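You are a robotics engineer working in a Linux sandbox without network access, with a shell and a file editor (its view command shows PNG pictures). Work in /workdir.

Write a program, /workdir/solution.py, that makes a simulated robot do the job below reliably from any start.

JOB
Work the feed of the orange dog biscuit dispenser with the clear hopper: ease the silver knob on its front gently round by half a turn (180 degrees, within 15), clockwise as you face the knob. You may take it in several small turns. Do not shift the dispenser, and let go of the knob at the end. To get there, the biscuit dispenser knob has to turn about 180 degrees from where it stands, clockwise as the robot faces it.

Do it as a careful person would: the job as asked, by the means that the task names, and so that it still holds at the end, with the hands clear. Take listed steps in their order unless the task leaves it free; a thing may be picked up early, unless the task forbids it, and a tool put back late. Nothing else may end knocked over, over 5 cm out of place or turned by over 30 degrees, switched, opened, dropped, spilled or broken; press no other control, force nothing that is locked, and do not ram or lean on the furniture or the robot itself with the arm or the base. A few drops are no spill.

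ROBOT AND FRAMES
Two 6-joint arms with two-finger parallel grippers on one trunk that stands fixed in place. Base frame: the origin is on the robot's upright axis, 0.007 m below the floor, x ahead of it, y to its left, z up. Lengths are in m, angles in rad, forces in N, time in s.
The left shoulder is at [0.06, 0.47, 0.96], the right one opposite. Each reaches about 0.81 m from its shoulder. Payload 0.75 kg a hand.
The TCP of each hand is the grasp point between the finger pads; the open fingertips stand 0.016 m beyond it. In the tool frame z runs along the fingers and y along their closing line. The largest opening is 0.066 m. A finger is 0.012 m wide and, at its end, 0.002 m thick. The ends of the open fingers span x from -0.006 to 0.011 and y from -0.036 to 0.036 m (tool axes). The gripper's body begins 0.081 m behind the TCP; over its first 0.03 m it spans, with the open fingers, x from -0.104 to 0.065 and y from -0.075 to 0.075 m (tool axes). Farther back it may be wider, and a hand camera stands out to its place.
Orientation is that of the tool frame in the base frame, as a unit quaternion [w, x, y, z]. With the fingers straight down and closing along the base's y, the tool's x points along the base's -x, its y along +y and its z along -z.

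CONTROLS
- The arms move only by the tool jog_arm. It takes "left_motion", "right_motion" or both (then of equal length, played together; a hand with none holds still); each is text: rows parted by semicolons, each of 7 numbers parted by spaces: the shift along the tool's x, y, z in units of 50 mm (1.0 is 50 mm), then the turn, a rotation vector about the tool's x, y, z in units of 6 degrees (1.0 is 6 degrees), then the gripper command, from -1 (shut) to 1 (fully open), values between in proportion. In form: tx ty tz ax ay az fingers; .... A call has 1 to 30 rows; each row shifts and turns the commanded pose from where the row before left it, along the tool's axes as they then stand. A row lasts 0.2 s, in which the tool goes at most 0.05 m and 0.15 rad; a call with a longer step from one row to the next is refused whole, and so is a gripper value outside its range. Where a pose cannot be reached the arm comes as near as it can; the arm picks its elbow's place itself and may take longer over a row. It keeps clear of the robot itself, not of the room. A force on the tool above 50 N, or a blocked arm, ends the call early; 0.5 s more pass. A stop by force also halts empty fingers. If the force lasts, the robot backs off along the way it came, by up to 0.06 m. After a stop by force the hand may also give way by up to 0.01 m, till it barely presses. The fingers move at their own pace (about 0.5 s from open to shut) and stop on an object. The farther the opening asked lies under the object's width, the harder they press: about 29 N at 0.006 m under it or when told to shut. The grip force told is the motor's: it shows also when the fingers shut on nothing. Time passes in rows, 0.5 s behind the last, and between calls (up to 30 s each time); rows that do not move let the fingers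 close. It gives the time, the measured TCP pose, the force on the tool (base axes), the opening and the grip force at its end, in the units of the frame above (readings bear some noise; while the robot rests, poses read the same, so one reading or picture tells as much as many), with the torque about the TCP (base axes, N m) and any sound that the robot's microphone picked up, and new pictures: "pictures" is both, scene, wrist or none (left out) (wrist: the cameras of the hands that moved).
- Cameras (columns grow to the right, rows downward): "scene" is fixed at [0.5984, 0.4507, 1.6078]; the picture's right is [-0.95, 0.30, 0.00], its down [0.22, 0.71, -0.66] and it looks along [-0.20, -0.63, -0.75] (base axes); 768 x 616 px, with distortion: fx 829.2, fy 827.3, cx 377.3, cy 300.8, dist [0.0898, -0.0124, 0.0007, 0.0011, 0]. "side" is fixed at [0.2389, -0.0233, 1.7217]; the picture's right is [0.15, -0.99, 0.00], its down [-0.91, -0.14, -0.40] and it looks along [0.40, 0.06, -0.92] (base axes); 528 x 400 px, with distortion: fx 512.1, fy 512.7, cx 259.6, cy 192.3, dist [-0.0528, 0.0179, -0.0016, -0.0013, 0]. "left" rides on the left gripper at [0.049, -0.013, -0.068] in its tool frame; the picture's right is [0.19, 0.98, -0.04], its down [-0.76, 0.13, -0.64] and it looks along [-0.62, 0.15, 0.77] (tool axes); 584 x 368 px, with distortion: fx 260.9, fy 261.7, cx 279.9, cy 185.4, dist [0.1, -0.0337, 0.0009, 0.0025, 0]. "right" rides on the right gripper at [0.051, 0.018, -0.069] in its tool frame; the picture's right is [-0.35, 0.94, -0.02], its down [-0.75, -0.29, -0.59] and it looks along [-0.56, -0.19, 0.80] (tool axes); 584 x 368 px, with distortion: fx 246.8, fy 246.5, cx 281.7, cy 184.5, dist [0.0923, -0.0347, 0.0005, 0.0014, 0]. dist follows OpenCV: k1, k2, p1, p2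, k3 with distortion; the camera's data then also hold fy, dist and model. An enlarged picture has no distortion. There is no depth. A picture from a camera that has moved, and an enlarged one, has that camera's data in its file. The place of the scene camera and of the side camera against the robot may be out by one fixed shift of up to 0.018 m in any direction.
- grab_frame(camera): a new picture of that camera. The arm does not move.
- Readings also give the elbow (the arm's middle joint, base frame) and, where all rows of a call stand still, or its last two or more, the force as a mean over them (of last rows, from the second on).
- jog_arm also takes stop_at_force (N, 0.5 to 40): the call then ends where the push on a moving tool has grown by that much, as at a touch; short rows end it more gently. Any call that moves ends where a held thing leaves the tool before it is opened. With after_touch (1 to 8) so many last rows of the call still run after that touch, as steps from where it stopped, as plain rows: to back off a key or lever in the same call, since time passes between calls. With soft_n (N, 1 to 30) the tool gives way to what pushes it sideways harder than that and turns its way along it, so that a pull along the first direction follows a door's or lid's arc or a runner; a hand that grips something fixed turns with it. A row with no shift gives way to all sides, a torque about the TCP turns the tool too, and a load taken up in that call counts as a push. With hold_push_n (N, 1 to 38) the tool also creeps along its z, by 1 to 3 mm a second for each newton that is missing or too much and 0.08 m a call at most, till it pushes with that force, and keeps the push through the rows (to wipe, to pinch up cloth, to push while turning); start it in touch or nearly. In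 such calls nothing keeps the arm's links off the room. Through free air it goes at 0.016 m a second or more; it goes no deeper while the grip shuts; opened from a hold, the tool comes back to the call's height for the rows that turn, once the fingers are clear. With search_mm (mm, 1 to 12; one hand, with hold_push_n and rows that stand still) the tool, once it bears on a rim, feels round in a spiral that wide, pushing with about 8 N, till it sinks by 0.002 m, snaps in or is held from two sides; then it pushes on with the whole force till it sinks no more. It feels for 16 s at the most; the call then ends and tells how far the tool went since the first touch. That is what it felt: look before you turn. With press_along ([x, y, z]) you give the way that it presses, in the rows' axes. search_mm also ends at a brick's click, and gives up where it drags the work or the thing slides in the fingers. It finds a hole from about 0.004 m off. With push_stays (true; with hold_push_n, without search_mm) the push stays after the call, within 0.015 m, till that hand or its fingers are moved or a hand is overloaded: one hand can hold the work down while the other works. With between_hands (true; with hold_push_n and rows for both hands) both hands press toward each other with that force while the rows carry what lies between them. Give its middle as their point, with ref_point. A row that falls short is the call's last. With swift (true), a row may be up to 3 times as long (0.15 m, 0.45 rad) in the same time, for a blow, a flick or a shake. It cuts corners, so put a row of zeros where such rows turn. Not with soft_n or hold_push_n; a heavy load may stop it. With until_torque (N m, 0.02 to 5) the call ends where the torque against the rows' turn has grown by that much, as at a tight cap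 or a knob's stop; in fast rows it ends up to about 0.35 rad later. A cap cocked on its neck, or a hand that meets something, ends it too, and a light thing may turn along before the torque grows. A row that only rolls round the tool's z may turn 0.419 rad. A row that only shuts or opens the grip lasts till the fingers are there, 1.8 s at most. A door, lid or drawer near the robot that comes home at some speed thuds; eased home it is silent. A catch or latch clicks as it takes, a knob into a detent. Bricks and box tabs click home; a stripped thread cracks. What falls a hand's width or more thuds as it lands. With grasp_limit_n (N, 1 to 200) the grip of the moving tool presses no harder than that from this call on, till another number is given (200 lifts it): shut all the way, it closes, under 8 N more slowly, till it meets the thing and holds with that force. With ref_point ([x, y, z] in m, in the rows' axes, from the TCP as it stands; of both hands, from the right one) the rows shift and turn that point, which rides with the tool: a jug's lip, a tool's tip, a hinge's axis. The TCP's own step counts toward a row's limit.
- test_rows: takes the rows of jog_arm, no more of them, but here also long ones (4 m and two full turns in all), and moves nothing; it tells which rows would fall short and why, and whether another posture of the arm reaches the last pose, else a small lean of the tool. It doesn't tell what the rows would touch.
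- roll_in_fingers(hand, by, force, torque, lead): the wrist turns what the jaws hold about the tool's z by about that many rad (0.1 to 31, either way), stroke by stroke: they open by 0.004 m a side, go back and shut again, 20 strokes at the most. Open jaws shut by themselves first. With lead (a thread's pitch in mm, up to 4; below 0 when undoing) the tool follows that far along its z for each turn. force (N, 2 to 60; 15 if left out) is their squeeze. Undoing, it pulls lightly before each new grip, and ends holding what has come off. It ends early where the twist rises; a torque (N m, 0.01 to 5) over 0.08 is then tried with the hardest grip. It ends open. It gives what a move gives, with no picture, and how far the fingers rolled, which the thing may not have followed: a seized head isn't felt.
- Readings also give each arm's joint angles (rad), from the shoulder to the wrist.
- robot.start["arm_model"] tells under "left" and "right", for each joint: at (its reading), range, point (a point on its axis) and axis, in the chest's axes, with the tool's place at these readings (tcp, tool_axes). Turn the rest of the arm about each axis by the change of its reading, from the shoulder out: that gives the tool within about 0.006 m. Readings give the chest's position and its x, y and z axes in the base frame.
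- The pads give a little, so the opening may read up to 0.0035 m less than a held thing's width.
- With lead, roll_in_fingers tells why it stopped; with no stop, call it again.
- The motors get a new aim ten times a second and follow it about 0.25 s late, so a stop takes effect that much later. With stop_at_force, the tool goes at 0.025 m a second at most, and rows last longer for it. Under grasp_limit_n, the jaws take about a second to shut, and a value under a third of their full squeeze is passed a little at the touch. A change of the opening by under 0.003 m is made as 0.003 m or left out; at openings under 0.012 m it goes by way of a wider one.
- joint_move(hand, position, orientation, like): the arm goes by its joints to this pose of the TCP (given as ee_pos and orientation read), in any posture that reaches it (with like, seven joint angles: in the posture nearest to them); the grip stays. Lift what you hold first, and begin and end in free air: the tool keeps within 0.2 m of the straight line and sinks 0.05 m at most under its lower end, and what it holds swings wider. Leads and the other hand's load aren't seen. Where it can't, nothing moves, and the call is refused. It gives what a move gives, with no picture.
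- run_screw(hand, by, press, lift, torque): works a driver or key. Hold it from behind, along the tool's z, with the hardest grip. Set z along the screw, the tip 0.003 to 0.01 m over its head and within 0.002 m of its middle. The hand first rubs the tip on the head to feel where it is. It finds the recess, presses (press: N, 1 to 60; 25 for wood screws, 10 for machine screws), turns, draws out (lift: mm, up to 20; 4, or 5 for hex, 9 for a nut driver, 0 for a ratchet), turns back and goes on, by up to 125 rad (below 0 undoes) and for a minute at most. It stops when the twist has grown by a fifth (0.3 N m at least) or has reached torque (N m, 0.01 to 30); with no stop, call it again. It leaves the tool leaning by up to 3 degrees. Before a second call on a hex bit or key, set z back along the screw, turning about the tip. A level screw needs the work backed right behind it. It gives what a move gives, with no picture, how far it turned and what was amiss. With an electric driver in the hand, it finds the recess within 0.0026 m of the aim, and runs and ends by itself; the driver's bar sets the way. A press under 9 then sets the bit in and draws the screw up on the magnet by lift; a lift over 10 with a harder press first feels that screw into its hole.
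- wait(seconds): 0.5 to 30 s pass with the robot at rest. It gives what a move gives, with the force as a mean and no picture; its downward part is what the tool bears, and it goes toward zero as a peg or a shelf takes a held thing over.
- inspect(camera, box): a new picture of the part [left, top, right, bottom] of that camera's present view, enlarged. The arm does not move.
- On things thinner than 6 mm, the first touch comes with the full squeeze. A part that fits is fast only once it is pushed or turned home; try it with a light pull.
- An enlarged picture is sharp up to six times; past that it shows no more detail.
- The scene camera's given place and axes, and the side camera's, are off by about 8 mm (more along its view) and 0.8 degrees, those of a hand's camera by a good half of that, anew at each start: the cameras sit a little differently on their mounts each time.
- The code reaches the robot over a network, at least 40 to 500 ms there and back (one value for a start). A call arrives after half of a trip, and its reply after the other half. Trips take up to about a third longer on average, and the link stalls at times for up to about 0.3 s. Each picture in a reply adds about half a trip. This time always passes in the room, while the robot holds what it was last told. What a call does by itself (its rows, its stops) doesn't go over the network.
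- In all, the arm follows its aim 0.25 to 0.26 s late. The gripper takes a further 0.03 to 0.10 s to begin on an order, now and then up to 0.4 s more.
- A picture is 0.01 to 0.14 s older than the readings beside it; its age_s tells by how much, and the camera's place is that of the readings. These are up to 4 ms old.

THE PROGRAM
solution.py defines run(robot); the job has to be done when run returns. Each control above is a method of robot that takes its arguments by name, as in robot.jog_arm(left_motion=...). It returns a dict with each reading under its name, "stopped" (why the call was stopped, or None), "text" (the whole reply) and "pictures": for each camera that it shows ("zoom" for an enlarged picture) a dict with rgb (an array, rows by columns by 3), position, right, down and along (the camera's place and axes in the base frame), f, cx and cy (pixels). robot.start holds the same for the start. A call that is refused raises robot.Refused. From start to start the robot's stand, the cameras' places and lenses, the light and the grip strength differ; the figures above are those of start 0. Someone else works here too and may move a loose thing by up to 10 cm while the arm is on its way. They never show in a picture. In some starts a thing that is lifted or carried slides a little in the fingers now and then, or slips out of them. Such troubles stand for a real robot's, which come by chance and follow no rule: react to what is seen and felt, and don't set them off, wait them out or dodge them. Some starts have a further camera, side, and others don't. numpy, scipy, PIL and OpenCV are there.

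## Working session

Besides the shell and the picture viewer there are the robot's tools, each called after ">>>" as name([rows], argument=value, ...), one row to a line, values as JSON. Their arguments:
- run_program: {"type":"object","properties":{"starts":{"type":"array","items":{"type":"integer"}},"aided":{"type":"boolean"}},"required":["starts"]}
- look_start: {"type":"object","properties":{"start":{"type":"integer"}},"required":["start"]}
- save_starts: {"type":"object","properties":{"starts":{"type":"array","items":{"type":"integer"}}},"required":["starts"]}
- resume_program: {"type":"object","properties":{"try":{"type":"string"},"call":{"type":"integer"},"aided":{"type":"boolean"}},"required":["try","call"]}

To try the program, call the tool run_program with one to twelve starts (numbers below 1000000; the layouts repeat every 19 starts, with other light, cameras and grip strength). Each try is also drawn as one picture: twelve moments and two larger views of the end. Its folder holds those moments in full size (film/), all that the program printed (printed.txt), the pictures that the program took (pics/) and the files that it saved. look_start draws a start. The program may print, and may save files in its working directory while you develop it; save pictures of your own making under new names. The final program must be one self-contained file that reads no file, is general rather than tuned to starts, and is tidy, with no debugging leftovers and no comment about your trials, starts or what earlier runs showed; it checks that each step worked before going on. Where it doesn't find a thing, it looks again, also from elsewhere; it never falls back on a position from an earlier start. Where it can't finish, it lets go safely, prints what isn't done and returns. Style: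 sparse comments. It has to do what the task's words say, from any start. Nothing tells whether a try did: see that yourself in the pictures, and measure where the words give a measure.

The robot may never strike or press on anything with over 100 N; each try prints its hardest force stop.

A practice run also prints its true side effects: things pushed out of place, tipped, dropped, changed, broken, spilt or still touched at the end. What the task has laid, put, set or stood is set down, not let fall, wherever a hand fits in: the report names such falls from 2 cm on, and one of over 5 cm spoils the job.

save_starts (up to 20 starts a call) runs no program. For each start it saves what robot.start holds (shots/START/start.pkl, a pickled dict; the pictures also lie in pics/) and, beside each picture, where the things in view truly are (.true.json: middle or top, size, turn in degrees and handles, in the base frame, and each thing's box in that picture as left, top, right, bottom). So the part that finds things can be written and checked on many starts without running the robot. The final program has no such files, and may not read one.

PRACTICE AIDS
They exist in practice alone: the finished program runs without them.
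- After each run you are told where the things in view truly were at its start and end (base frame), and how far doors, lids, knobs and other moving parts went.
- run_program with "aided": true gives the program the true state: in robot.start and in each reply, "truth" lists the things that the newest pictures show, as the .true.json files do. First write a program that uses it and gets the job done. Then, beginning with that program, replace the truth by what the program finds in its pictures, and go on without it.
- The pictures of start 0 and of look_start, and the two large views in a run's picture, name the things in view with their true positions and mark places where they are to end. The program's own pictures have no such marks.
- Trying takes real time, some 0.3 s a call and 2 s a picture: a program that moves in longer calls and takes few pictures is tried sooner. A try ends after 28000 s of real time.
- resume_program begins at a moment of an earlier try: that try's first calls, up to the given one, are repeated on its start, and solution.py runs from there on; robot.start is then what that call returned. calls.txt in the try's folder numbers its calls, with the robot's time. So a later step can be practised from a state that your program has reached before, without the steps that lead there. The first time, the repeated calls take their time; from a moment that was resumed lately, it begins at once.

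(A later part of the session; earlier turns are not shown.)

>>> save_starts(starts=[20,21,22,23,24,25,26,27,28,29,30,31,32,33,34,35,36,37,38,39])

```text
shots/20: start.pkl, pics/000_scene.true.json, pics/000_right.true.json, pics/000_left.true.json, pics/000_side.true.json
shots/21: start.pkl, pics/000_scene.true.json, pics/000_right.true.json, pics/000_left.true.json, pics/000_side.true.json
shots/22: start.pkl, pics/000_scene.true.json, pics/000_right.true.json, pics/000_left.true.json, pics/000_side.true.json
shots/23: start.pkl, pics/000_scene.true.json, pics/000_right.true.json, pics/000_left.true.json, pics/000_side.true.json
shots/24: start.pkl, pics/000_scene.true.json, pics/000_right.true.json, pics/000_left.true.json, pics/000_side.true.json
shots/25: start.pkl, pics/000_scene.true.json, pics/000_right.true.json, pics/000_left.true.json, pics/000_side.true.json
shots/26: start.pkl, pics/000_scene.true.json, pics/000_right.true.json, pics/000_left.true.json, pics/000_side.true.json
shots/27: start.pkl, pics/000_scene.true.json, pics/000_right.true.json, pics/000_left.true.json, pics/000_side.true.json
shots/28: start.pkl, pics/000_scene.true.json, pics/000_right.true.json, pics/000_left.true.json, pics/000_side.true.json
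shots/29: start.pkl, pics/000_scene.true.json, pics/000_right.true.json, pics/000_left.true.json, pics/000_side.true.json
shots/30: start.pkl, pics/000_scene.true.json, pics/000_right.true.json, pics/000_left.true.json, pics/000_side.true.json
shots/31: start.pkl, pics/000_scene.true.json, pics/000_right.true.json, pics/000_left.true.json, pics/000_side.true.json
shots/32: start.pkl, pics/000_scene.true.json, pics/000_right.true.json, pics/000_left.true.json, pics/000_side.true.json
shots/33: start.pkl, pics/000_scene.true.json, pics/000_right.true.json, pics/000_left.true.json, pics/000_side.true.json
shots/34: start.pkl, pics/000_scene.true.json, pics/000_right.true.json, pics/000_left.true.json, pics/000_side.true.json
shots/35: start.pkl, pics/000_scene.true.json, pics/000_right.true.json, pics/000_left.true.json, pics/000_side.true.json
shots/36: start.pkl, pics/000_scene.true.json, pics/000_right.true.json, pics/000_left.true.json, pics/000_side.true.json
shots/37: start.pkl, pics/000_scene.true.json, pics/000_right.true.json, pics/000_left.true.json, pics/000_side.true.json
shots/38: start.pkl, pics/000_scene.true.json, pics/000_right.true.json, pics/000_left.true.json, pics/000_side.true.json
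shots/39: start.pkl, pics/000_scene.true.json, pics/000_right.true.json, pics/000_left.true.json, pics/000_side.true.json
```

```bash
cd /workdir; cat > solution.py <<'EOF'
import numpy as np, pickle
def run(robot):
    s=robot.start
    print(s['truth'])
    print([a for a in dir(robot) if not a.startswith('_')])
    k=[t for t in s['truth'] if 'knob' in t['name']][0]
    out=[]
    for cam in ['scene','side']:
        p=s['pictures'][cam]
        d=np.array(k['centre'])-p['position']
        z=d@p['along']
        u=p['cx']+p['f']*(d@p['right'])/z; v=p['cy']+p['f']*(d@p['down'])/z
        for r in (0.06,0.18):
            h=p['f']*r/z
            H,W=p['rgb'].shape[:2]
            rr=robot.inspect(camera=cam,box=[int(max(0,u-h)),int(max(0,v-h)),int(min(W,u+h)),int(min(H,v+h))])
            print(rr['text'])
            print({a:(b.shape if a=='rgb' else b) for a,b in rr['pictures']['zoom'].items()})
            out.append(rr)
    pickle.dump(out,open('zooms.pkl','wb'))
EOF
```

```text
(no output)
```

>>> run_program(starts=[0], aided=true)

```text
start 0: the program ran to its end; ended at 2 s after 4 calls; force stops 0; side effects: none; picture: runs/003_start0/film.png
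truly, at the start (base frame, m): biscuit dispenser knob middle [0.687, -0.014, 0.982], turned to 0.0 degrees (shut 0.0, open 360.0); sown seed pot middle [0.546, -0.18, 0.917], turned 96.0 degrees; sown seed pot middle [0.559, -0.308, 0.917], turned 88.0 degrees
truly, at the end (base frame, m): biscuit dispenser knob middle [0.687, -0.014, 0.982], turned to 0.0 degrees (shut 0.0, open 360.0); sown seed pot middle [0.546, -0.18, 0.917], turned 96.0 degrees; sown seed pot middle [0.559, -0.308, 0.917], turned 88.0 degrees
truly, parts that move: biscuit dispenser knob turns from 0 (shut) to 360 (open) degrees: 0 at the start, 0 to 0 on the way, 0 at the end
[{'name': 'biscuit dispenser knob', 'centre': [0.687, -0.014, 0.982], 'handles': [[0.677, -0.011, 0.982]], 'moves': 'turns', 'axis': [0.95, -0.32, 0.0], 'pivot': [0.694, -0.016, 0.982], 'now': 0.0, 'shut_open': [0.0, 360.0]}, {'name': 'sown seed pot', 'centre': [0.546, -0.18, 0.917], 'size': [0.078, 0.078, 0.1], 'yaw': 96.0, 'tilt': 0, 'foot_top_z': [0.867, 0.967]}, {'name': 'sown seed pot', 'centre': [0.559, -0.308, 0.917], 'size': [0.078, 0.078, 0.1], 'yaw': 88.0, 'tilt': 0, 'foot_top_z': [0.867, 0.967]}]
['Refused', 'start']
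4.64 times; it has an f, cx and cy of its own
{'position': array([0.5984, 0.4507, 1.6078]), 'right': array([-0.9549,  0.2969,  0.    ]), 'down': array([ 0.2218,  0.7133, -0.6649]), 'along': array([-0.1974, -0.6349, -0.747 ]), 'f': 3847.4, 'cx': 1524.3, 'cy': -225.8, 'age_s': 0.088, 'rgb': (614, 768, 3)}
1.55 times; it has an f, cx and cy of its own
{'position': array([0.5984, 0.4507, 1.6078]), 'right': array([-0.9549,  0.2969,  0.    ]), 'down': array([ 0.2218,  0.7133, -0.6649]), 'along': array([-0.1974, -0.6349, -0.747 ]), 'f': 1284.3, 'cx': 607.6, 'cy': 131.4, 'age_s': 0.062, 'rgb': (614, 768, 3)}
5.53 times; it has an f, cx and cy of its own
{'position': array([ 0.2389, -0.0233,  1.7217]), 'right': array([ 0.1508, -0.9886,  0.    ]), 'down': array([-0.906 , -0.1382, -0.4001]), 'along': array([ 0.3955,  0.0603, -0.9165]), 'f': 2832.8, 'cx': 72.9, 'cy': 572.2, 'age_s': 0.06, 'rgb': (399, 528, 3)}
1.84 times; it has an f, cx and cy of its own
{'position': array([ 0.2389, -0.0233,  1.7217]), 'right': array([ 0.1508, -0.9886,  0.    ]), 'down': array([-0.906 , -0.1382, -0.4001]), 'along': array([ 0.3955,  0.0603, -0.9165]), 'f': 939.8, 'cx': 199.7, 'cy': 323.9, 'age_s': 0.091, 'rgb': (399, 528, 3)}
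```

```bash
cd /workdir; ls -R runs/003_start0; python3 -c "
import pickle,numpy as np,cv2
from PIL import Image
o=pickle.load(open('runs/003_start0/zooms.pkl','rb'))
ims=[cv2.resize(r['pictures']['zoom']['rgb'],(768,614)) for r in o]
Image.fromarray(np.vstack([np.hstack(ims[:2]),np.hstack(ims[2:])])).save('v/z.png')
import json
for i in range(20,40):
    d=json.load(open(f'shots/{i}/pics/000_scene.true.json'))
    s=pickle.load(open(f'shots/{i}/start.pkl','rb'))
    for t in d['things']:
        if 'knob' in t['name']: print(i,t['pivot'],t['now'],t.get('box'), round(np.degrees(np.arctan2(t['axis'][1],t['axis'][0]))),list(s['pictures']), [(q['size'],q['yaw'],q['foot_top_z']) for q in d['things'] if q['name']=='biscuit dispenser'])
"
```

```text
runs/003_start0:
calls.txt
film
film.png
pics
printed.txt
solution.py
zooms.pkl

runs/003_start0/film:
00_0s.png
01_0s.png
02_0s.png
03_0s.png
04_0s.png
05_0s.png
06_2s.png
07_2s.png
08_2s.png
09_2s.png
10_2s.png
11_2s.png

runs/003_start0/pics:
000_left.json
000_left.png
000_right.json
000_right.png
000_scene.json
000_scene.png
000_side.json
000_side.png
001_zoom.json
001_zoom.png
002_zoom.json
002_zoom.png
003_zoom.json
003_zoom.png
004_zoom.json
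004_zoom.png
20 [0.729, -0.019, 0.976] -0.0 [649, 420, 701, 480] 16 ['scene', 'right', 'left', 'side'] []
21 [0.645, -0.082, 0.971] -0.0 [140, 451, 205, 518] 3 ['scene', 'right', 'left', 'side'] [([0.15, 0.257, 0.355], -87.0, [0.856, 1.211])]
22 [0.655, -0.058, 0.977] -0.0 [632, 432, 683, 497] 7 ['scene', 'right', 'left', 'side'] []
23 [0.644, 0.059, 0.967] -0.0 [608, 409, 676, 475] -15 ['scene', 'right', 'left', 'side'] [([0.15, 0.257, 0.355], -105.0, [0.852, 1.207])]
24 [0.501, 0.019, 0.967] -0.0 [503, 426, 556, 492] 17 ['scene', 'right', 'left', 'side'] [([0.15, 0.257, 0.355], -73.0, [0.852, 1.207])]
25 [0.652, 0.049, 0.966] 0.0 [578, 472, 633, 535] 41 ['scene', 'right', 'left', 'side'] []
26 [0.528, 0.005, 0.966] -0.0 [576, 380, 629, 435] -7 ['scene', 'right', 'left', 'side'] [([0.15, 0.257, 0.355], -97.0, [0.851, 1.206])]
27 [0.653, 0.098, 0.974] -0.0 [583, 449, 647, 509] -9 ['scene', 'right', 'left', 'side'] [([0.15, 0.257, 0.355], -99.0, [0.859, 1.214])]
28 [0.717, -0.045, 0.973] -0.0 [147, 374, 205, 430] -6 ['scene', 'right', 'left', 'side'] []
29 [0.652, 0.001, 0.982] -0.0 [566, 467, 631, 530] -2 ['scene', 'right', 'left', 'side'] []
30 [0.693, -0.056, 0.967] 0.0 [605, 414, 654, 474] 2 ['scene', 'right', 'left', 'side'] [([0.15, 0.257, 0.355], -88.0, [0.852, 1.207])]
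31 [0.653, -0.017, 0.976] 0.0 [574, 469, 641, 543] 13 ['scene', 'right', 'left', 'side'] []
32 [0.631, 0.032, 0.984] -0.0 [558, 444, 617, 513] 13 ['scene', 'right', 'left', 'side'] [([0.15, 0.257, 0.355], -77.0, [0.869, 1.224])]
33 [0.734, 0.075, 0.972] 0.0 [604, 456, 661, 523] -2 ['scene', 'right', 'left', 'side'] []
34 [0.635, -0.087, 0.981] -0.0 [102, 390, 155, 446] -19 ['scene', 'right', 'left', 'side'] [([0.15, 0.257, 0.355], -108.0, [0.866, 1.221])]
35 [0.734, 0.036, 0.977] -0.0 [613, 452, 681, 517] -5 ['scene', 'right', 'left', 'side'] []
36 [0.674, -0.101, 0.968] -0.0 [98, 357, 154, 412] -14 ['scene', 'right', 'left', 'side'] [([0.15, 0.257, 0.355], -105.0, [0.853, 1.208])]
37 [0.727, 0.044, 0.973] -0.0 [617, 455, 684, 519] -8 ['scene', 'right', 'left', 'side'] []
38 [0.694, -0.016, 0.982] 0.0 [604, 458, 666, 521] -19 ['scene', 'right', 'left', 'side'] []
39 [0.729, -0.019, 0.976] 0.0 [493, 481, 556, 552] 16 ['scene', 'right', 'left', 'side'] []
```

View /workdir/v/z.png

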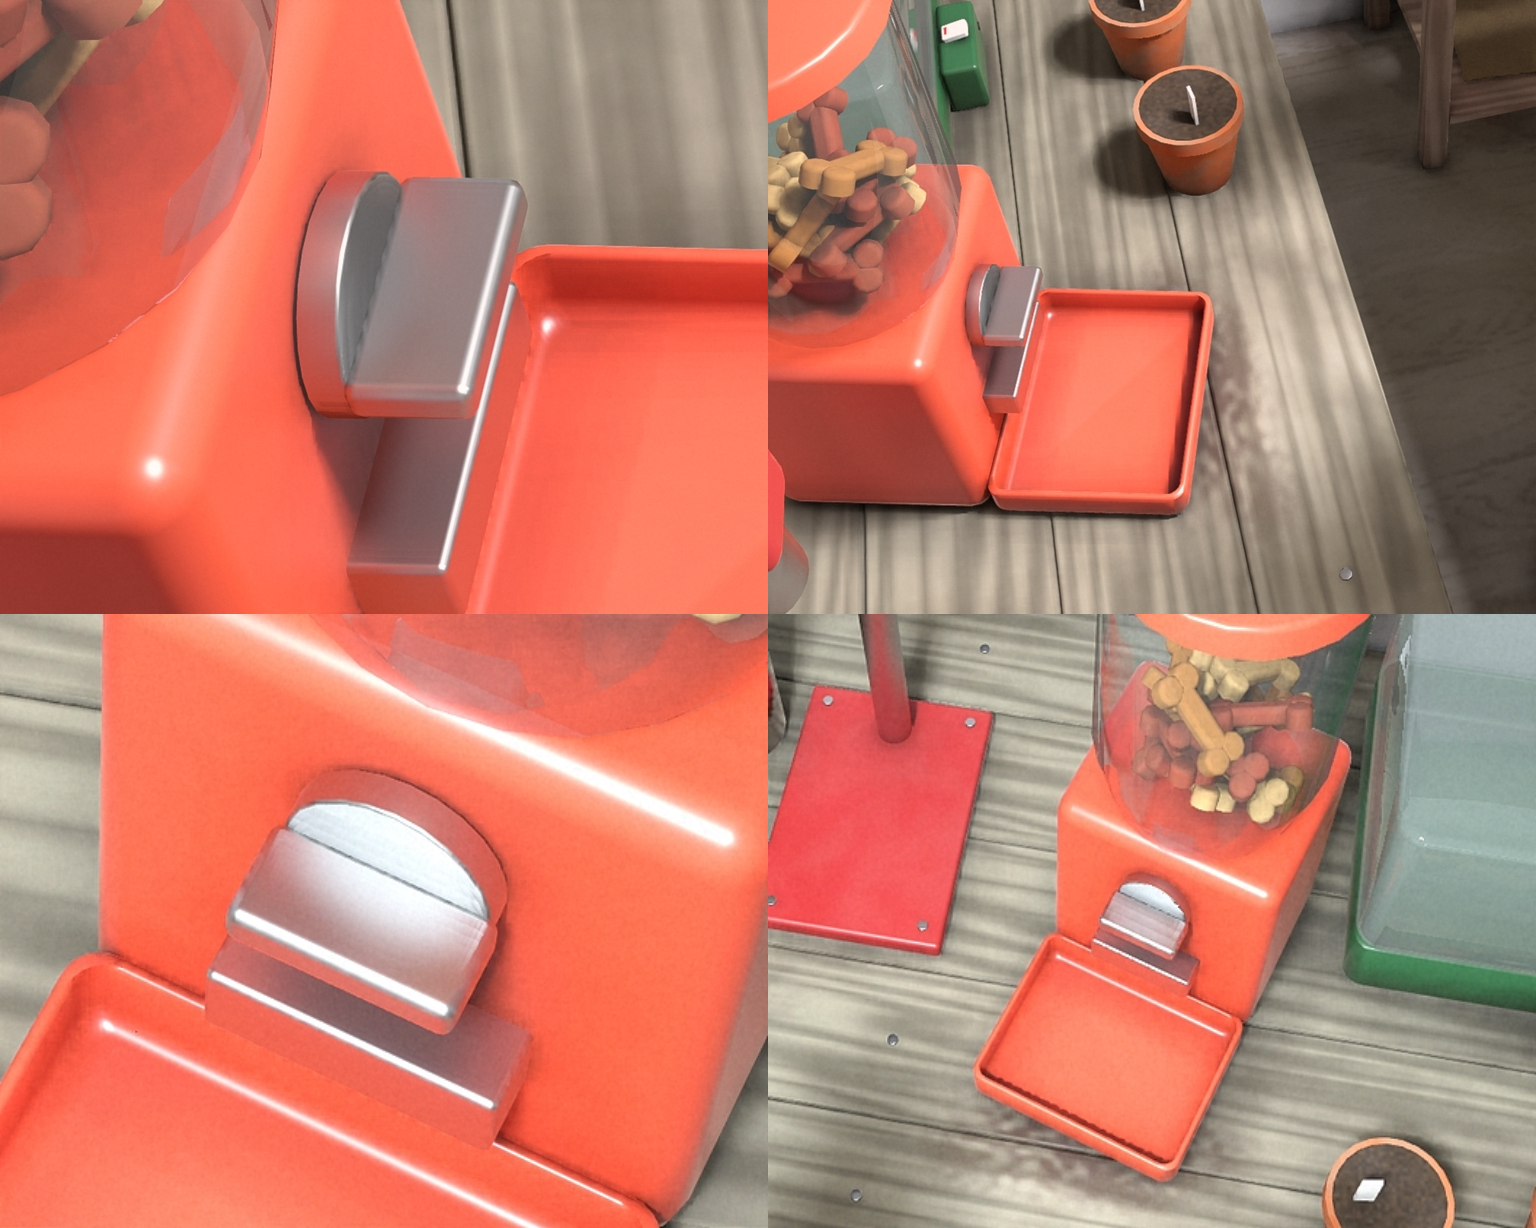

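```bash
cd /workdir; mkdir -p dev; cat > dev/kin.py <<'EOF'
import numpy as np
from scipy.spatial.transform import Rotation as Rot
UP=np.array([0,0,1.])
def rot(v): return Rot.from_rotvec(v).as_matrix()
def rotvec(R): return Rot.from_matrix(R).as_rotvec()
def q2R(q): return Rot.from_quat([q[1],q[2],q[3],q[0]]).as_matrix()
def R2q(R):
    q=Rot.from_matrix(R).as_quat(); return [float(q[3]),float(q[0]),float(q[1]),float(q[2])]
class Kin:
    def __init__(s,start,hand):
        m=start['arm_model'][hand]
        C=np.array(start['chest axes']).T; c=np.array(start['chest position'])
        s.q0=np.array(m['at']); s.axis=np.array(m['axis'])@C.T; s.point=np.array(m['point'])@C.T+c
        s.lo,s.hi=np.array(m['range']).T
        s.p0=C@m['tcp']+c; s.R0=Rot.from_matrix(C@np.array(m['tool_axes']).T).as_matrix()
    def fk(s,q):
        R=np.eye(3); t=np.zeros(3); ax=[];pt=[]
        Rs=rot(s.axis*(np.asarray(q)-s.q0)[:,None])
        for a,p,Ri in zip(s.axis,s.point,Rs):
            ax.append(R@a); pt.append(R@p+t)
            t=t+R@(p-Ri@p); R=R@Ri
        return R@s.p0+t,R@s.R0,np.array(ax),np.array(pt)
    def ik(s,p,R,q,n=60):
        q=np.array(q,float)
        for _ in range(n):
            pp,RR,ax,pt=s.fk(q)
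            e=np.r_[p-pp,0.2*rotvec(R@RR.T)]
            if np.linalg.norm(e)<1e-5: break
            J=np.vstack([np.cross(ax,pp-pt).T,0.2*ax.T])
            d=J.T@np.linalg.solve(J@J.T+1e-5*np.eye(6),e)
            q=np.clip(q+d*min(1,0.3/np.abs(d).max()),s.lo,s.hi)
        return q,np.linalg.norm(e)
def facing(yaw,pitch,roll):
    z=np.array([np.cos(yaw)*np.cos(pitch),np.sin(yaw)*np.cos(pitch),-np.sin(pitch)])
    y=np.array([-np.sin(yaw),np.cos(yaw),0]); x=np.cross(y,z)
    return np.c_[x,y,z]@rot([0,0,roll])
EOF
cat > dev/data.py <<'EOF'
import pickle,json,numpy as np,glob
def load(i):
    s=pickle.load(open(f'/workdir/shots/{i}/start.pkl','rb'))
    th=json.load(open(f'/workdir/shots/{i}/pics/000_scene.true.json'))['things']
    k=[t for t in th if 'knob' in t['name']][0]
    return s,np.array(k['pivot']),np.arctan2(k['axis'][1],k['axis'][0]),th
EOF
cd dev; python3 -c "
from kin import *; from data import *
np.set_printoptions(precision=3,suppress=True,linewidth=200)
for i in range(19):
    s,pv,yaw,th=load(i)
    th+=load(i+19)[3]
    a=np.array([np.cos(yaw),np.sin(yaw),0]); l=np.cross(UP,a)
    p=pv-0.019*a
    pots={tuple(np.round([(np.array(t['centre'])-pv)@a,(np.array(t['centre'])-pv)@l],2).tolist()) for t in th if 'pot' in t['name']}
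    print(i,round(np.degrees(yaw)),sorted(pots,key=lambda x:-x[1]))
    for h in ('left','right'):
        k=Kin(s,h)
        R=facing(yaw,0,0)
        w=p-0.2*a
        d=np.linalg.norm(w-k.point[1])
        q,e=k.ik(p,R,k.q0)
        print('    ',h,round(d,3),q if e<1e-3 else '')
q=k.q0.copy()
for e in [0.035,0.2,0.3,0.4,0.5,0.6,0.8]:
    q[3]=e; pt=k.fk(q)[3]; print(e,np.linalg.norm(pt[5]-pt[1]))
"
```

```text
0 -19 [(-0.09, -0.2), (-0.03, -0.32)]
     left 0.596 [ 0.773  1.163  0.     0.549 -1.854  0.468  1.885]
     right 0.676 
1 16 [(-0.14, -0.17), (-0.25, -0.22)]
     left 0.717 
     right 0.602 
2 3 [(-0.1, -0.19), (-0.2, -0.27), (-0.12, -0.33)]
     left 0.671 
     right 0.526 [ 0.8    0.84   0.     1.235 -2.048  0.875  2.25 ]
3 7 [(-0.12, -0.15), (-0.2, -0.27), (-0.16, -0.41)]
     left 0.671 
     right 0.54 [ 0.796  0.879  0.     1.134 -2.061  0.787  2.218]
4 -15 [(-0.09, -0.16), (-0.09, -0.35), (-0.05, -0.47)]
     left 0.514 [ 0.759  0.81   0.     1.311 -2.34   0.722  2.481]
     right 0.695 
5 17 [(-0.19, -0.09), (-0.11, -0.23), (-0.19, -0.41)]
     left 0.564 [ 1.147  0.991  0.     0.945 -1.617  1.449  1.939]
     right 0.485 [ 1.073  0.724  0.     1.482 -2.111  0.961  2.379]
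6 41 [(-0.24, -0.03), (-0.3, -0.12), (-0.4, -0.22)]
     left 0.706 
     right 0.568 
7 -7 [(-0.11, -0.14), (-0.09, -0.25), (-0.09, -0.37)]
     left 0.505 [ 1.051  0.785  0.     1.366 -1.957  1.047  2.254]
     right 0.561 [ 1.107  0.979  0.     0.973 -1.702  1.253  1.973]
8 -9 [(-0.13, -0.22), (-0.04, -0.31), (-0.01, -0.42)]
     left 0.507 [ 0.733  0.774  0.     1.355 -2.247  0.783  2.418]
     right 0.709 
9 -6 [(-0.15, -0.26), (-0.06, -0.33), (-0.1, -0.43)]
     left 0.66 
     right 0.627 
10 -2 [(-0.07, -0.18), (-0.16, -0.3)]
     left 0.593 [ 0.889  1.134  0.     0.609 -1.719  0.862  1.796]
     right 0.608 
11 2 [(-0.16, -0.19), (-0.22, -0.29), (-0.21, -0.41)]
     left 0.676 
     right 0.58 [ 0.774  1.071  0.     0.785 -1.872  0.778  1.982]
12 13 [(-0.14, -0.21), (-0.19, -0.3), (-0.11, -0.37)]
     left 0.656 
     right 0.555 [ 0.818  0.939  0.     1.018 -2.076  0.698  2.196]
13 13 [(-0.18, -0.16), (-0.15, -0.28), (-0.22, -0.36)]
     left 0.606 
     right 0.577 [ 0.9    1.025  0.     0.818 -1.898  0.712  1.993]
14 -2 [(-0.16, -0.2), (-0.07, -0.28)]
     left 0.598 [ 0.707  1.203  0.     0.504 -1.736  0.688  1.784]
     right 0.715 
15 -19 [(-0.03, -0.19), (-0.09, -0.31), (-0.01, -0.41)]
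     left 0.61 
     right 0.584 [ 0.889  1.07   0.     0.739 -1.658  1.224  1.823]
16 -5 [(-0.12, -0.14), (-0.15, -0.26)]
     left 0.616 
     right 0.696 
17 -14 [(-0.14, -0.15), (-0.07, -0.29), (-0.12, -0.44)]
     left 0.654 
     right 0.584 [ 0.812  1.095  0.     0.733 -1.71   1.082  1.862]
18 -8 [(-0.1, -0.15), (-0.13, -0.3)]
     left 0.599 [ 0.72   1.206  0.     0.493 -1.762  0.592  1.799]
     right 0.707 
0.035 0.6038726561804604
0.2 0.6058328871300045
0.3 0.6050151654185472
0.4 0.6026854162318848
0.5 0.5988494642002747
0.6 0.5935168996845217
0.8 0.5784189706427427
```

View /workdir/runs/003_start0/film.png

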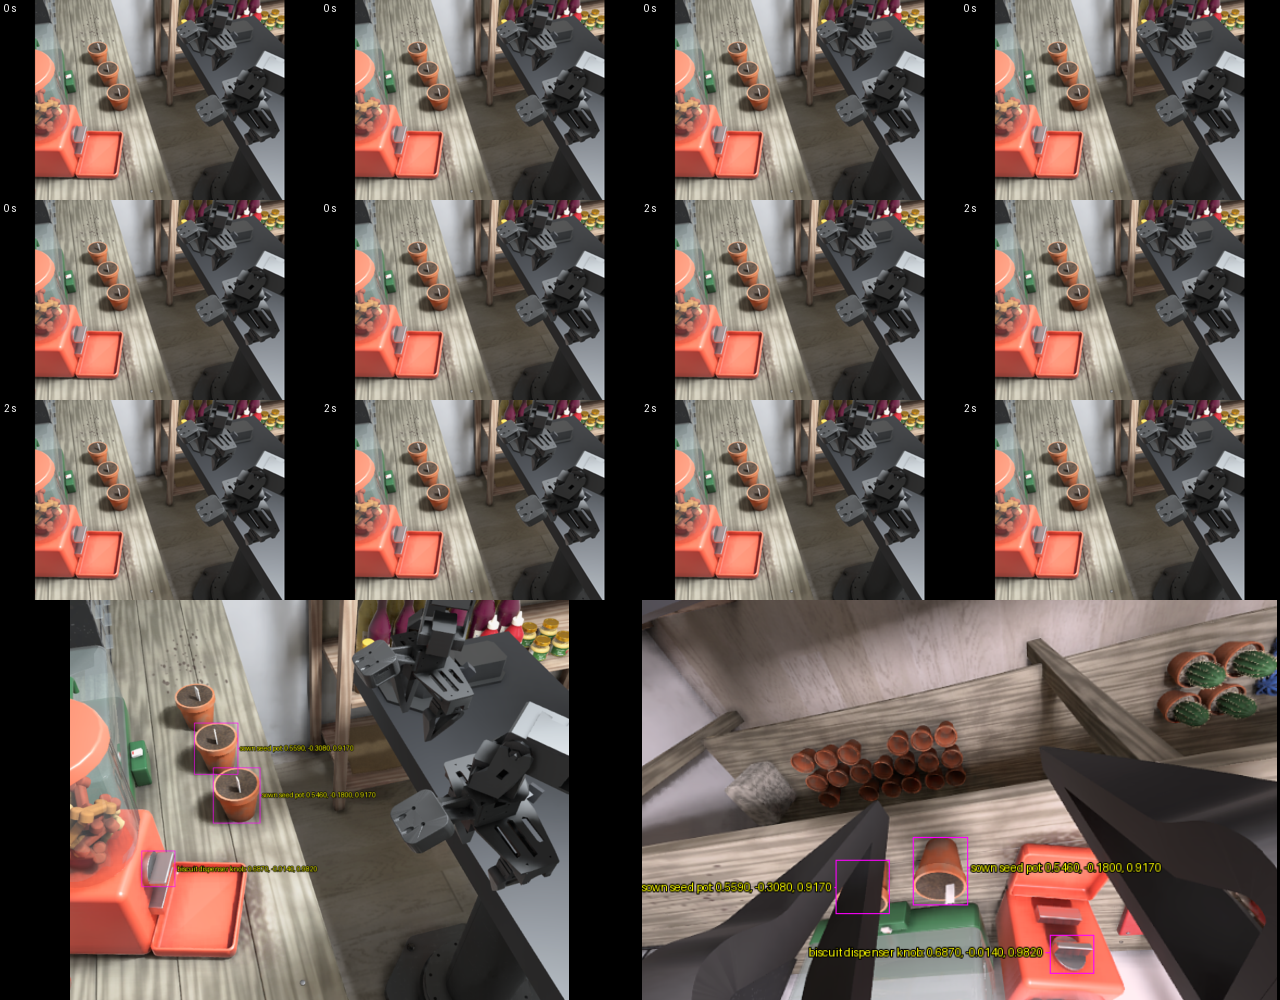

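```bash
cd /workdir; cat > dev/exp_base.py <<'EOF'
import pickle
np.set_printoptions(precision=4,suppress=True,linewidth=200)
LOG=[]
class Arm:
    def __init__(s,robot,hand):
        s.robot=robot; s.hand=hand; s.kin=Kin(robot.start,hand); s.read(robot.start); s.cp=s.p.copy(); s.cR=s.R.copy(); s.g=1.0
    def read(s,r):
        h=s.hand; s.r=r
        s.p=np.array(r[h+'_ee_pos']); s.R=q2R(r[h+'_orientation']); s.q=np.array(r[h+'_joint angles'])
    def show(s,tag):
        r=s.r;h=s.hand
        k=[t for t in r.get('truth',[]) if 'knob' in t['name']]
        print(f"{tag:10s} t={r['t']:.1f} dp",np.round((s.p-s.cp)*1000,1),'dR',np.round(np.degrees(rotvec(s.R@s.cR.T)),1),'F',r[h+'_ft_force'],'T',r[h+'_ft_torque'],'o',r[h+'_opening'],r[h+'_gripper_force'],r['stopped'] or '',(k[0]['now'],k[0]['pivot'],k[0]['axis']) if k else '')
        LOG.append((tag,s.cp.copy(),s.cR.copy(),r))
    def path(s,poses,tag,g=None,**kw):
        if g is not None: s.g=g/0.033-1
        rows=[]
        for p,R in poses:
            rows.append(' '.join(f'{v:.5f}' for v in [*(s.cR.T@(p-s.cp)/0.05),*(np.degrees(rotvec(s.cR.T@R))/6),s.g])); s.cp,s.cR=p,R
        s.read(s.robot.jog_arm(**{s.hand+'_motion':';'.join(rows)},**kw)); s.show(tag)
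    def go(s,p,R,tag,step=0.03,ang=0.14,hold=1,**kw):
        w=rotvec(s.cR.T@R)
        n=int(max(1,np.ceil(np.linalg.norm(p-s.cp)/step),np.ceil(np.linalg.norm(w)/ang)))
        s.path([(s.cp+(p-s.cp)*f,s.cR@rot(w*f)) for f in list(np.arange(1,n+1)/n)+[1]*hold],tag,**kw)
def zoom(robot,cam,c,r,tag='zoom'):
    p=robot.start['pictures'][cam]
    d=np.array(c)-p['position']; z=d@p['along']
    u=p['cx']+p['f']*(d@p['right'])/z; v=p['cy']+p['f']*(d@p['down'])/z
    h=p['f']*r/z; H,W=p['rgb'].shape[:2]
    rr=robot.inspect(camera=cam,box=[int(max(0,u-h)),int(max(0,v-h)),int(min(W,u+h)),int(min(H,v+h))])
    LOG.append((tag+'_'+cam,None,None,rr))
def truth(robot):
    k=[t for t in robot.start['truth'] if 'knob' in t['name']][0]
    yaw=np.arctan2(k['axis'][1],k['axis'][0])
    return np.array(k['pivot']),yaw,np.array([np.cos(yaw),np.sin(yaw),0])
def run(robot):
    try: main(robot)
    finally: pickle.dump(LOG,open('log.pkl','wb'))
EOF
cat > dev/e1.py <<'EOF'
def main(robot):
    pv,yaw,a=truth(robot)
    w=pv-0.22*a
    arm=Arm(robot,'left' if w[1]>0 else 'right')
    oth=Arm(robot,'right' if w[1]>0 else 'left')
    oth.go(np.array([0.28,-0.33*np.sign(w[1]),1.15]),oth.cR,'park')
    arm.go(pv-0.2*a+UP*0.12,facing(yaw,0.5,0),'look',pictures='both')
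    print(arm.r['text'])
    arm.go(arm.cp,arm.cR,'still')
    arm.go(arm.cp,arm.cR,'still')
    arm.go(pv-0.13*a,facing(yaw,0,0),'pre0',pictures='both')
    R=facing(yaw,0,-np.pi/2)
    arm.go(pv-0.13*a,R,'pre1',pictures='both')
    tgt=pv-0.07*a
    arm.go(tgt,R,'pre2',step=0.01,pictures='both')
    for i in range(3):
        arm.go(arm.cp+tgt-arm.p,arm.cR,'fix',g=0.04)
    tgt=pv-0.02*a
    arm.go(arm.cp+0.05*a,R,'in',step=0.005,pictures='both')
    zoom(robot,'scene',tgt,0.06); zoom(robot,'side',tgt,0.06)
    arm.go(arm.cp,R,'shut',g=0,hold=6,grasp_limit_n=15,pictures='both')
    for i in range(1,7):
        arm.go(arm.cp,facing(yaw,0,-np.pi/2+i*np.pi/6),f'turn{i}',ang=0.07,pictures='both')
    print(arm.r['text'])
    arm.go(arm.cp,arm.cR,'open',g=0.04,hold=3,pictures='both')
    arm.go(arm.cp-0.06*a,arm.cR,'out',step=0.01,pictures='both')
EOF
cat dev/kin.py dev/exp_base.py dev/e1.py > solution.py
cat > dev/sheet.py <<'EOF'
import pickle,sys,numpy as np,cv2
from PIL import Image
def sheet(ims,out,cols,size):
    ims=[cv2.resize(i,size,interpolation=cv2.INTER_AREA) for i in ims]
    while len(ims)%cols: ims.append(np.zeros_like(ims[0]))
    Image.fromarray(np.vstack([np.hstack(ims[r:r+cols]) for r in range(0,len(ims),cols)])).save(out)
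if __name__=='__main__':
    L=pickle.load(open(sys.argv[1]+'/log.pkl','rb')); cams=sys.argv[2].split(','); ims=[]
    for tag,_,_,r in L:
        if len(sys.argv)>5 and tag not in sys.argv[5].split(','): continue
        for c in cams:
            if c in r.get('pictures',{}):
                im=r['pictures'][c]['rgb'].copy(); cv2.putText(im,tag,(5,25),0,0.8,(255,255,0),2); ims.append(im)
    w=int(sys.argv[4]); sheet(ims,'/workdir/v/s.png',int(sys.argv[3]),(w,w*ims[0].shape[0]//ims[0].shape[1]))
EOF
```

```text
(no output)
```

>>> run_program(starts=[8], aided=true)

```text
start 8: the program ran to its end; ended at 46 s after 22 calls; force stops 0; side effects: none; picture: runs/004_start8/film.png
truly, at the start (base frame, m): biscuit dispenser knob middle [0.645, 0.099, 0.974], turned to 0.0 degrees (shut 0.0, open 360.0); sown seed pot middle [0.491, -0.095, 0.909], turned 94.0 degrees; sown seed pot middle [0.564, -0.205, 0.909], turned 91.0 degrees; bottle capper bell middle [0.681, 0.318, 1.137], slid to 0.0 (shut 0.0, open 0.02); biscuit dispenser middle [0.666, 0.096, 1.037], turned -99.0 degrees; sown seed pot middle [0.58, -0.318, 0.909], turned 94.0 degrees
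truly, at the end (base frame, m): biscuit dispenser knob middle [0.66, 0.063, 0.974], turned to 22.5 degrees (shut 0.0, open 360.0); biscuit dispenser middle [0.681, 0.064, 1.037], turned -87.0 degrees; sown seed pot middle [0.491, -0.095, 0.909], turned 94.0 degrees; bottle capper bell middle [0.681, 0.318, 1.137], slid to 0.0 (shut 0.0, open 0.02); sown seed pot middle [0.564, -0.205, 0.909], turned 91.0 degrees; heated propagator switch middle [0.687, -0.214, 0.908], turned to -12.0 degrees (shut -12.0, open 12.0); cider bottle middle [0.665, 0.473, 0.974], turned -41.0 degrees; cider bottle middle [0.799, 0.434, 0.974], turned -69.0 degrees; sown seed pot middle [0.58, -0.318, 0.909], turned 94.0 degrees; heated propagator lid middle [0.821, -0.2, 0.996], turned to -0.0 degrees (shut 0.0, open 62.0); heated propagator middle [0.807, -0.201, 0.884], turned -84.0 degrees; bottle capper lever middle [0.633, 0.313, 1.368], turned to -0.0 degrees (shut 0.0, open 50.0)
truly, parts that move: biscuit dispenser knob turns from 0 (shut) to 360 (open) degrees: 0 at the start, 0 to 22.5 on the way, 22.5 at the end; bottle capper bell slides from 0 (shut) to 20 (open) mm: 0 at the start, 0 to 0 on the way, 0 at the end; bottle capper lever turns from 0 (shut) to 50 (open) degrees: -0 at the start, -0 to -0 on the way, -0 at the end; heated propagator switch turns from -12 (shut) to 12 (open) degrees: -12 at the start, -12 to -12 on the way, -12 at the end; heated propagator lid turns from 0 (shut) to 62 (open) degrees: -0 at the start, -0 to -0 on the way, -0 at the end
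] dR [58.8 -8.7  0.3] F [2.8, -1.6, 6.4] T [0.01, 0.49, -0.24] o 0.04 0.1  (0.0, [0.653, 0.098, 0.974], [0.99, -0.15, 0.0])
in         t=20.6 dp [-8.8 -4.8  5.7] dR [59.1 -9.4 -1. ] F [-26.2, 13.1, 4.0] T [-0.04, -0.46, 0.04] o 0.0403 0.4  (1.2, [0.664, 0.083, 0.974], [1.0, -0.07, 0.0])
shut       t=24.9 dp [-1.2  4.3  1.5] dR [59.5 -8.7 -0.6] F [-10.2, 9.7, 3.2] T [0.1, 0.18, -0.34] o 0.0 5.6  (2.0, [0.668, 0.086, 0.974], [1.0, -0.09, 0.0])
turn1      t=27.5 dp [1.  7.9 1.3] dR [58.9 -8.5 -0.3] F [-6.8, 3.2, 1.4] T [-0.03, -0.2, 0.13] o 0.0 5.7  (2.0, [0.668, 0.086, 0.974], [1.0, -0.09, 0.0])
turn2      t=30.2 dp [1.8 9.3 0.1] dR [59.1 -8.1 -0.2] F [-6.2, 4.8, 1.7] T [-0.01, -0.08, 0.02] o 0.0 6.4  (2.1, [0.668, 0.086, 0.974], [1.0, -0.09, 0.0])
turn3      t=32.9 dp [2.2 9.7 0.1] dR [59.3 -8.2 -0.2] F [-2.2, 3.1, 1.4] T [-0.01, 0.05, -0.06] o 0.0 5.7  (2.1, [0.668, 0.086, 0.974], [1.0, -0.09, 0.0])
turn4      t=35.6 dp [2.1 9.2 0.5] dR [59.5 -8.5 -0.3] F [-5.9, 5.3, 2.7] T [-0.06, 0.07, 0.01] o 0.0 5.7  (2.1, [0.668, 0.086, 0.974], [1.0, -0.09, 0.0])
turn5      t=38.3 dp [ 2.9 12.  -2.6] dR [58.7 -7.6  0. ] F [-1.5, 0.1, 0.2] T [-0.21, 0.04, 0.2] o 0.0 5.6  (2.2, [0.668, 0.086, 0.974], [1.0, -0.09, 0.0])
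turn6      t=41.1 dp [ 2.9 11.3 -2.8] dR [53.9 -6.9  0.2] F [0.7, -1.5, 1.2] T [-1.22, 1.6, 0.76] o 0.0 5.1  (3.9, [0.667, 0.081, 0.975], [1.0, -0.06, 0.0])
t: 41.1
left_ee_pos: [0.6339, 0.1086, 0.9614]
left_orientation: [0.26, 0.693, 0.171, 0.651]
left_ft_force: [0.7, -1.5, 1.2]
left_ft_torque: [-1.22, 1.6, 0.76]
left_opening: 0.0
left_gripper_force: 5.1
left_joint angles: [0.726, 0.78, 0.0, 1.379, -2.251, 0.792, -0.084]
left_elbow: [0.249, 0.3021, 1.1321]
right_ee_pos: [0.2827, -0.3293, 1.1483]
right_orientation: [-0.008, 0.0, 1.0, -0.001]
right_ft_force: [9.9, 6.6, 6.1]
right_ft_torque: [0.12, -0.4, -0.08]
right_opening: 0.0659
right_gripper_force: 0.1
right_joint angles: [0.557, -0.269, 0.0, 1.559, 0.009, 1.866, 0.559]
right_elbow: [0.0411, -0.4821, 1.2651]
left joints allow a turn about the tool's z of: [2.793, -3.142]
chest position: [-0.0, -0.0002, 0.9599]
chest axes: [[1.0, 0.0, 0.0001], [0.0, 1.0, 0.0001], [-0.0001, -0.0001, 1.0]]
open       t=42.9 dp [ 2.3  9.5 -1.2] dR [55.1 -7.6 -0.1] F [-3.9, 0.0, 2.5] T [-1.01, 1.28, 0.59] o 0.0385 0.1  (21.7, [0.668, 0.063, 0.975], [1.0, 0.05, 0.0])
out        t=45.4 dp [ 9.  13.6  3.5] dR [59.1 -8.8  0.9] F [15.6, -9.4, 0.6] T [0.02, 0.69, -0.25] o 0.04 0.0  (22.5, [0.668, 0.063, 0.974], [1.0, 0.05, 0.0])
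```

```bash
cd /workdir; head -30 runs/004_start8/printed.txt | cut -c1-400; python3 dev/sheet.py runs/004_start8 scene,left 4 480 look,pre0,pre1,pre2,in,turn6
```

```text
park       t=3.0 dp [ 2.8  0.9 -1.8] dR [ 0.6  0.5 -0. ] F [10.8, 8.0, 7.4] T [0.13, -0.35, -0.03] o 0.0659 0.0  (0.0, [0.653, 0.098, 0.974], [0.99, -0.15, 0.0])
look       t=5.5 dp [-1.2  0.2  7.2] dR [-0.6 -0.5  0.1] F [0.9, -2.8, 6.0] T [0.19, 0.16, 0.42] o 0.0659 0.1  (0.0, [0.653, 0.098, 0.974], [0.99, -0.15, 0.0])
t: 5.5
left_ee_pos: [0.4541, 0.1282, 1.1012]
left_orientation: [0.513, 0.061, 0.855, -0.042]
left_ft_force: [0.9, -2.8, 6.0]
left_ft_torque: [0.19, 0.16, 0.42]
left_opening: 0.0659
left_gripper_force: 0.1
left_joint angles: [0.96, 0.101, 0.0, 1.663, -1.075, 0.812, 1.372]
left_elbow: [0.1109, 0.3967, 1.2529]
right_ee_pos: [0.2828, -0.3291, 1.1482]
right_orientation: [-0.008, 0.0, 1.0, -0.001]
right_ft_force: [10.3, 8.4, 6.8]
right_ft_torque: [0.13, -0.4, -0.06]
right_opening: 0.0659
right_gripper_force: 0.1
right_joint angles: [0.559, -0.267, 0.0, 1.559, 0.007, 1.866, 0.559]
right_elbow: [0.0411, -0.4821, 1.2651]
left joints allow a turn about the tool's z of: [4.363, -1.571]
chest position: [0.0001, -0.0001, 0.9599]
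chest axes: [[1.0, 0.0, 0.0], [0.0, 1.0, 0.0], [0.0, 0.0, 1.0]]
still      t=6.8 dp [-1.1  0.2  7.3] dR [-0.6 -0.5  0. ] F [-0.5, -2.4, 6.5] T [0.18, 0.18, 0.42] o 0.0659 0.2  (0.0, [0.653, 0.098, 0.974], [0.99, -0.15, 0.0])
still      t=7.9 dp [-1.1  0.2  7.3] dR [-0.6 -0.5  0. ] F [-1.2, -2.2, 6.0] T [0.18, 0.13, 0.45] o 0.0659 0.0  (0.0, [0.653, 0.098, 0.974], [0.99, -0.15, 0.0])
pre0       t=9.8 dp [-1.3  0.1  1.5] dR [ 0.   0.4 -0.1] F [-8.3, 11.1, 5.5] T [0.06, 0.47, -0.2] o 0.0659 0.1  (0.0, [0.653, 0.098, 0.974], [0.99, -0.15, 0.0])
pre1       t=11.7 dp [0.3 1.3 2.9] dR [60.  -8.6  0.3] F [-9.7, 11.5, 3.6] T [0.06, -0.09, -0.05] o 0.0659 0.0  (0.0, [0.653, 0.098, 0.974], [0.99, -0.15, 0.0])
pre2       t=14.2 dp [-1.  -0.2  3.6] dR [59.2 -8.4  0.3] F [-12.1, 12.1, 3.8] T [-0.12, -0.26, 0.33] o 0.0659 0.1  (0.0, [0.653, 0.098, 0.974], [0.99, -0.15, 0.0])
fix        t=15.5 dp [0.2 1.8 7. ] dR [59.1 -8.5  0.4] F [-6.4, 4.3, 3.8] T [-0.06, -0.08, 0.15] o 0.04 0.1  (0.0, [0.653, 0.098, 0.974], [0.99, -0.15, 0.0])
fix        t=16.6 dp [2.2 3.7 9.8] dR [58.8 -8.8  0.2] F [2.3, -3.0, 6.2] T [0.0, 0.47, -0.22] o 0.04 0.1  (0.0, [0.653, 0.098, 0.974], [0.99, -0.15, 0.0])
fix        t=17.7 dp [2.7 7.1 9.7] dR [58.8 -8.7  0.3] F [2.8, -1.6, 6.4] T [0.01, 0.49, -0.24] o 0.04 0.1  (0.0, [0.653, 0.098, 0.974], [0.99, -0.15, 0.0])
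```

View /workdir/v/s.png

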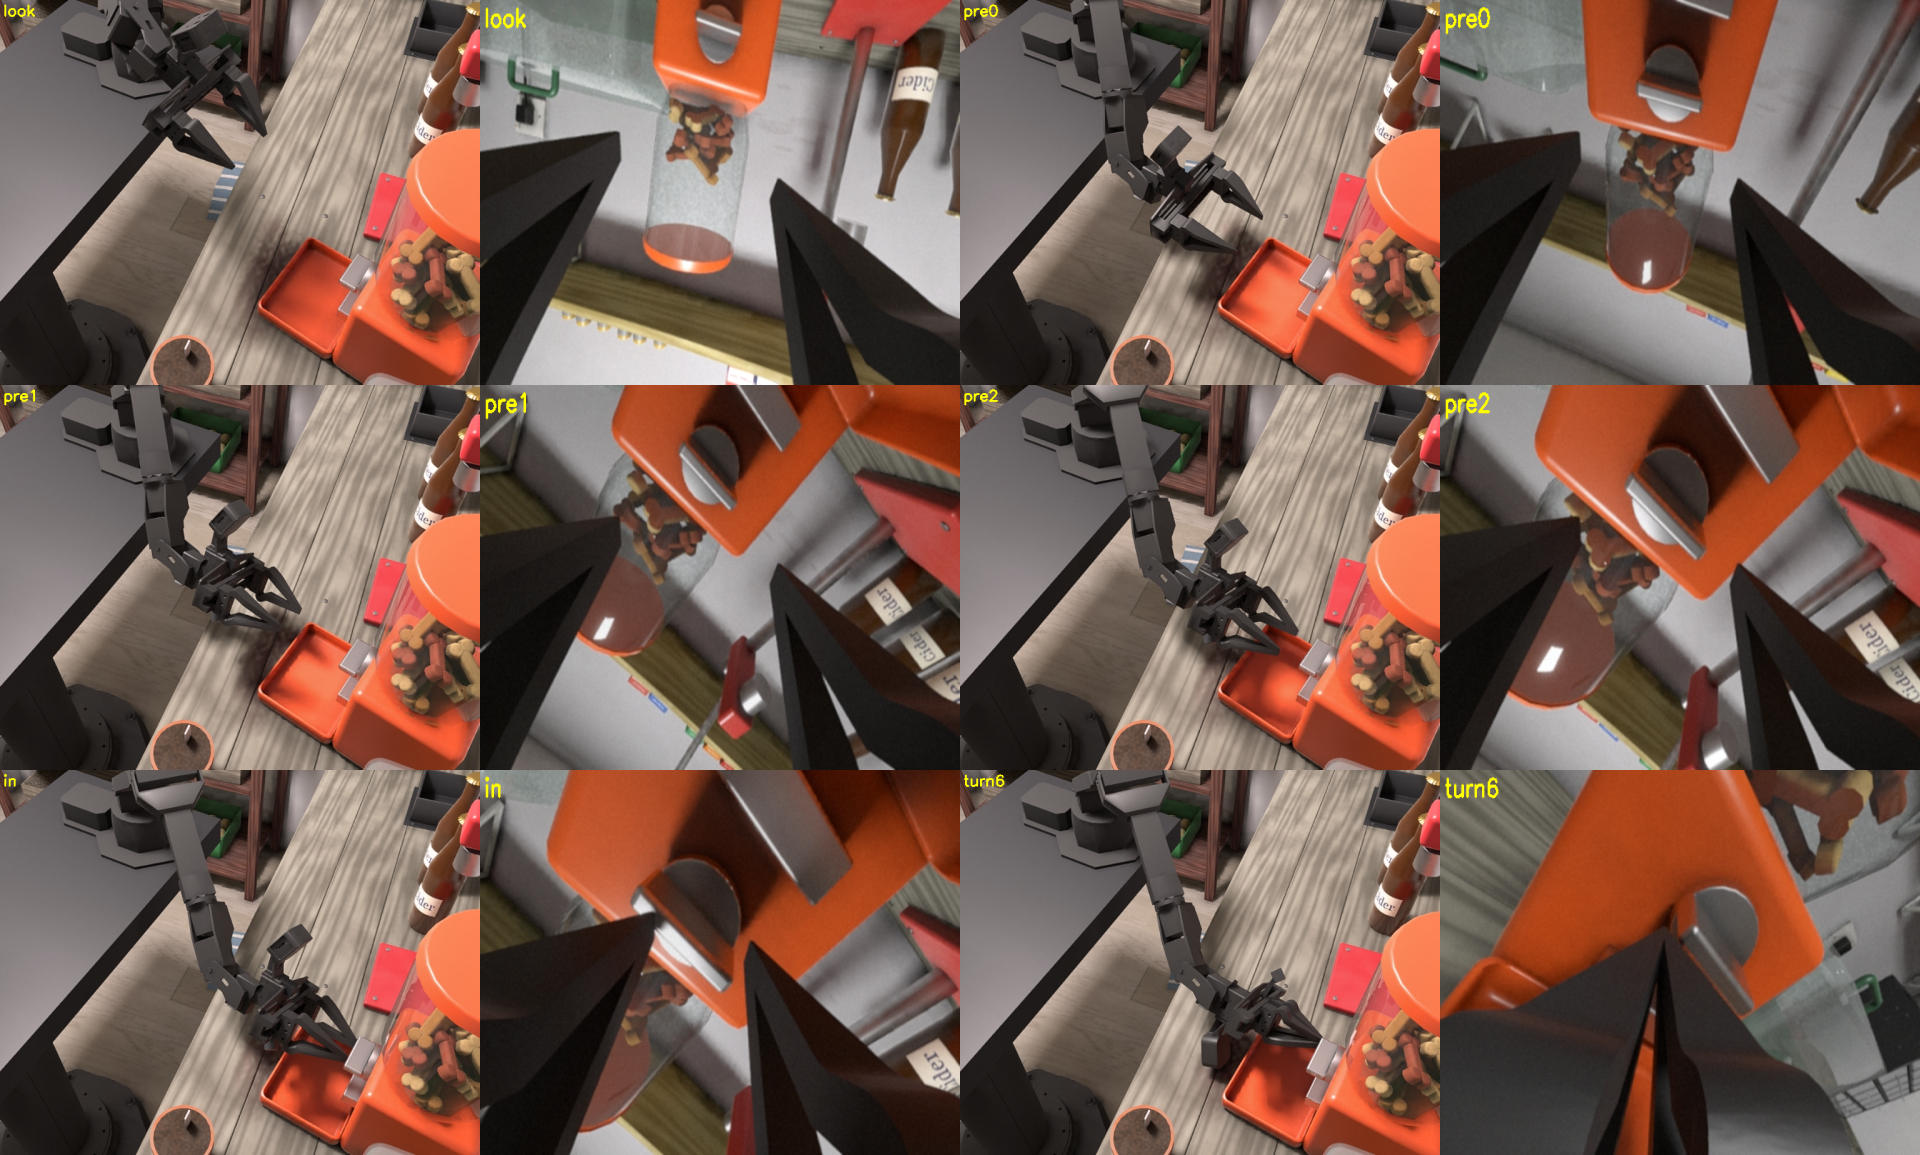

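```bash
cd /workdir; python3 - <<'EOF'
s=open('dev/e1.py').read()
s=s.replace("""    arm.go(pv-0.2*a+UP*0.12,facing(yaw,0.5,0),'look',pictures='both')
    print(arm.r['text'])
""","""    p=pv-0.17*a+UP*0.10; R=facing(yaw,0.0,-np.pi/2)
    q,e=arm.kin.ik(p,R,[0.9,0.5,0,1.6,1.0,-0.8,-0.7+(1.5 if arm.hand=='left' else -1.5)]); print(q,e)
    arm.cp,arm.cR=p,R
    arm.read(robot.joint_move(hand=arm.hand,position=p.tolist(),orientation=R2q(R),like=q.tolist())); arm.show('jm')
    print(arm.r['text'])
""").replace("""    arm.go(pv-0.13*a,facing(yaw,0,0),'pre0',pictures='both')
""","").replace("""    print(arm.r['text'])
    arm.go(arm.cp,arm.cR,'open'""","""    arm.go(arm.cp,arm.cR,'open'""")
open('dev/e1.py','w').write(s)
EOF
cat dev/kin.py dev/exp_base.py dev/e1.py > solution.py
```

```text
(no output)
```

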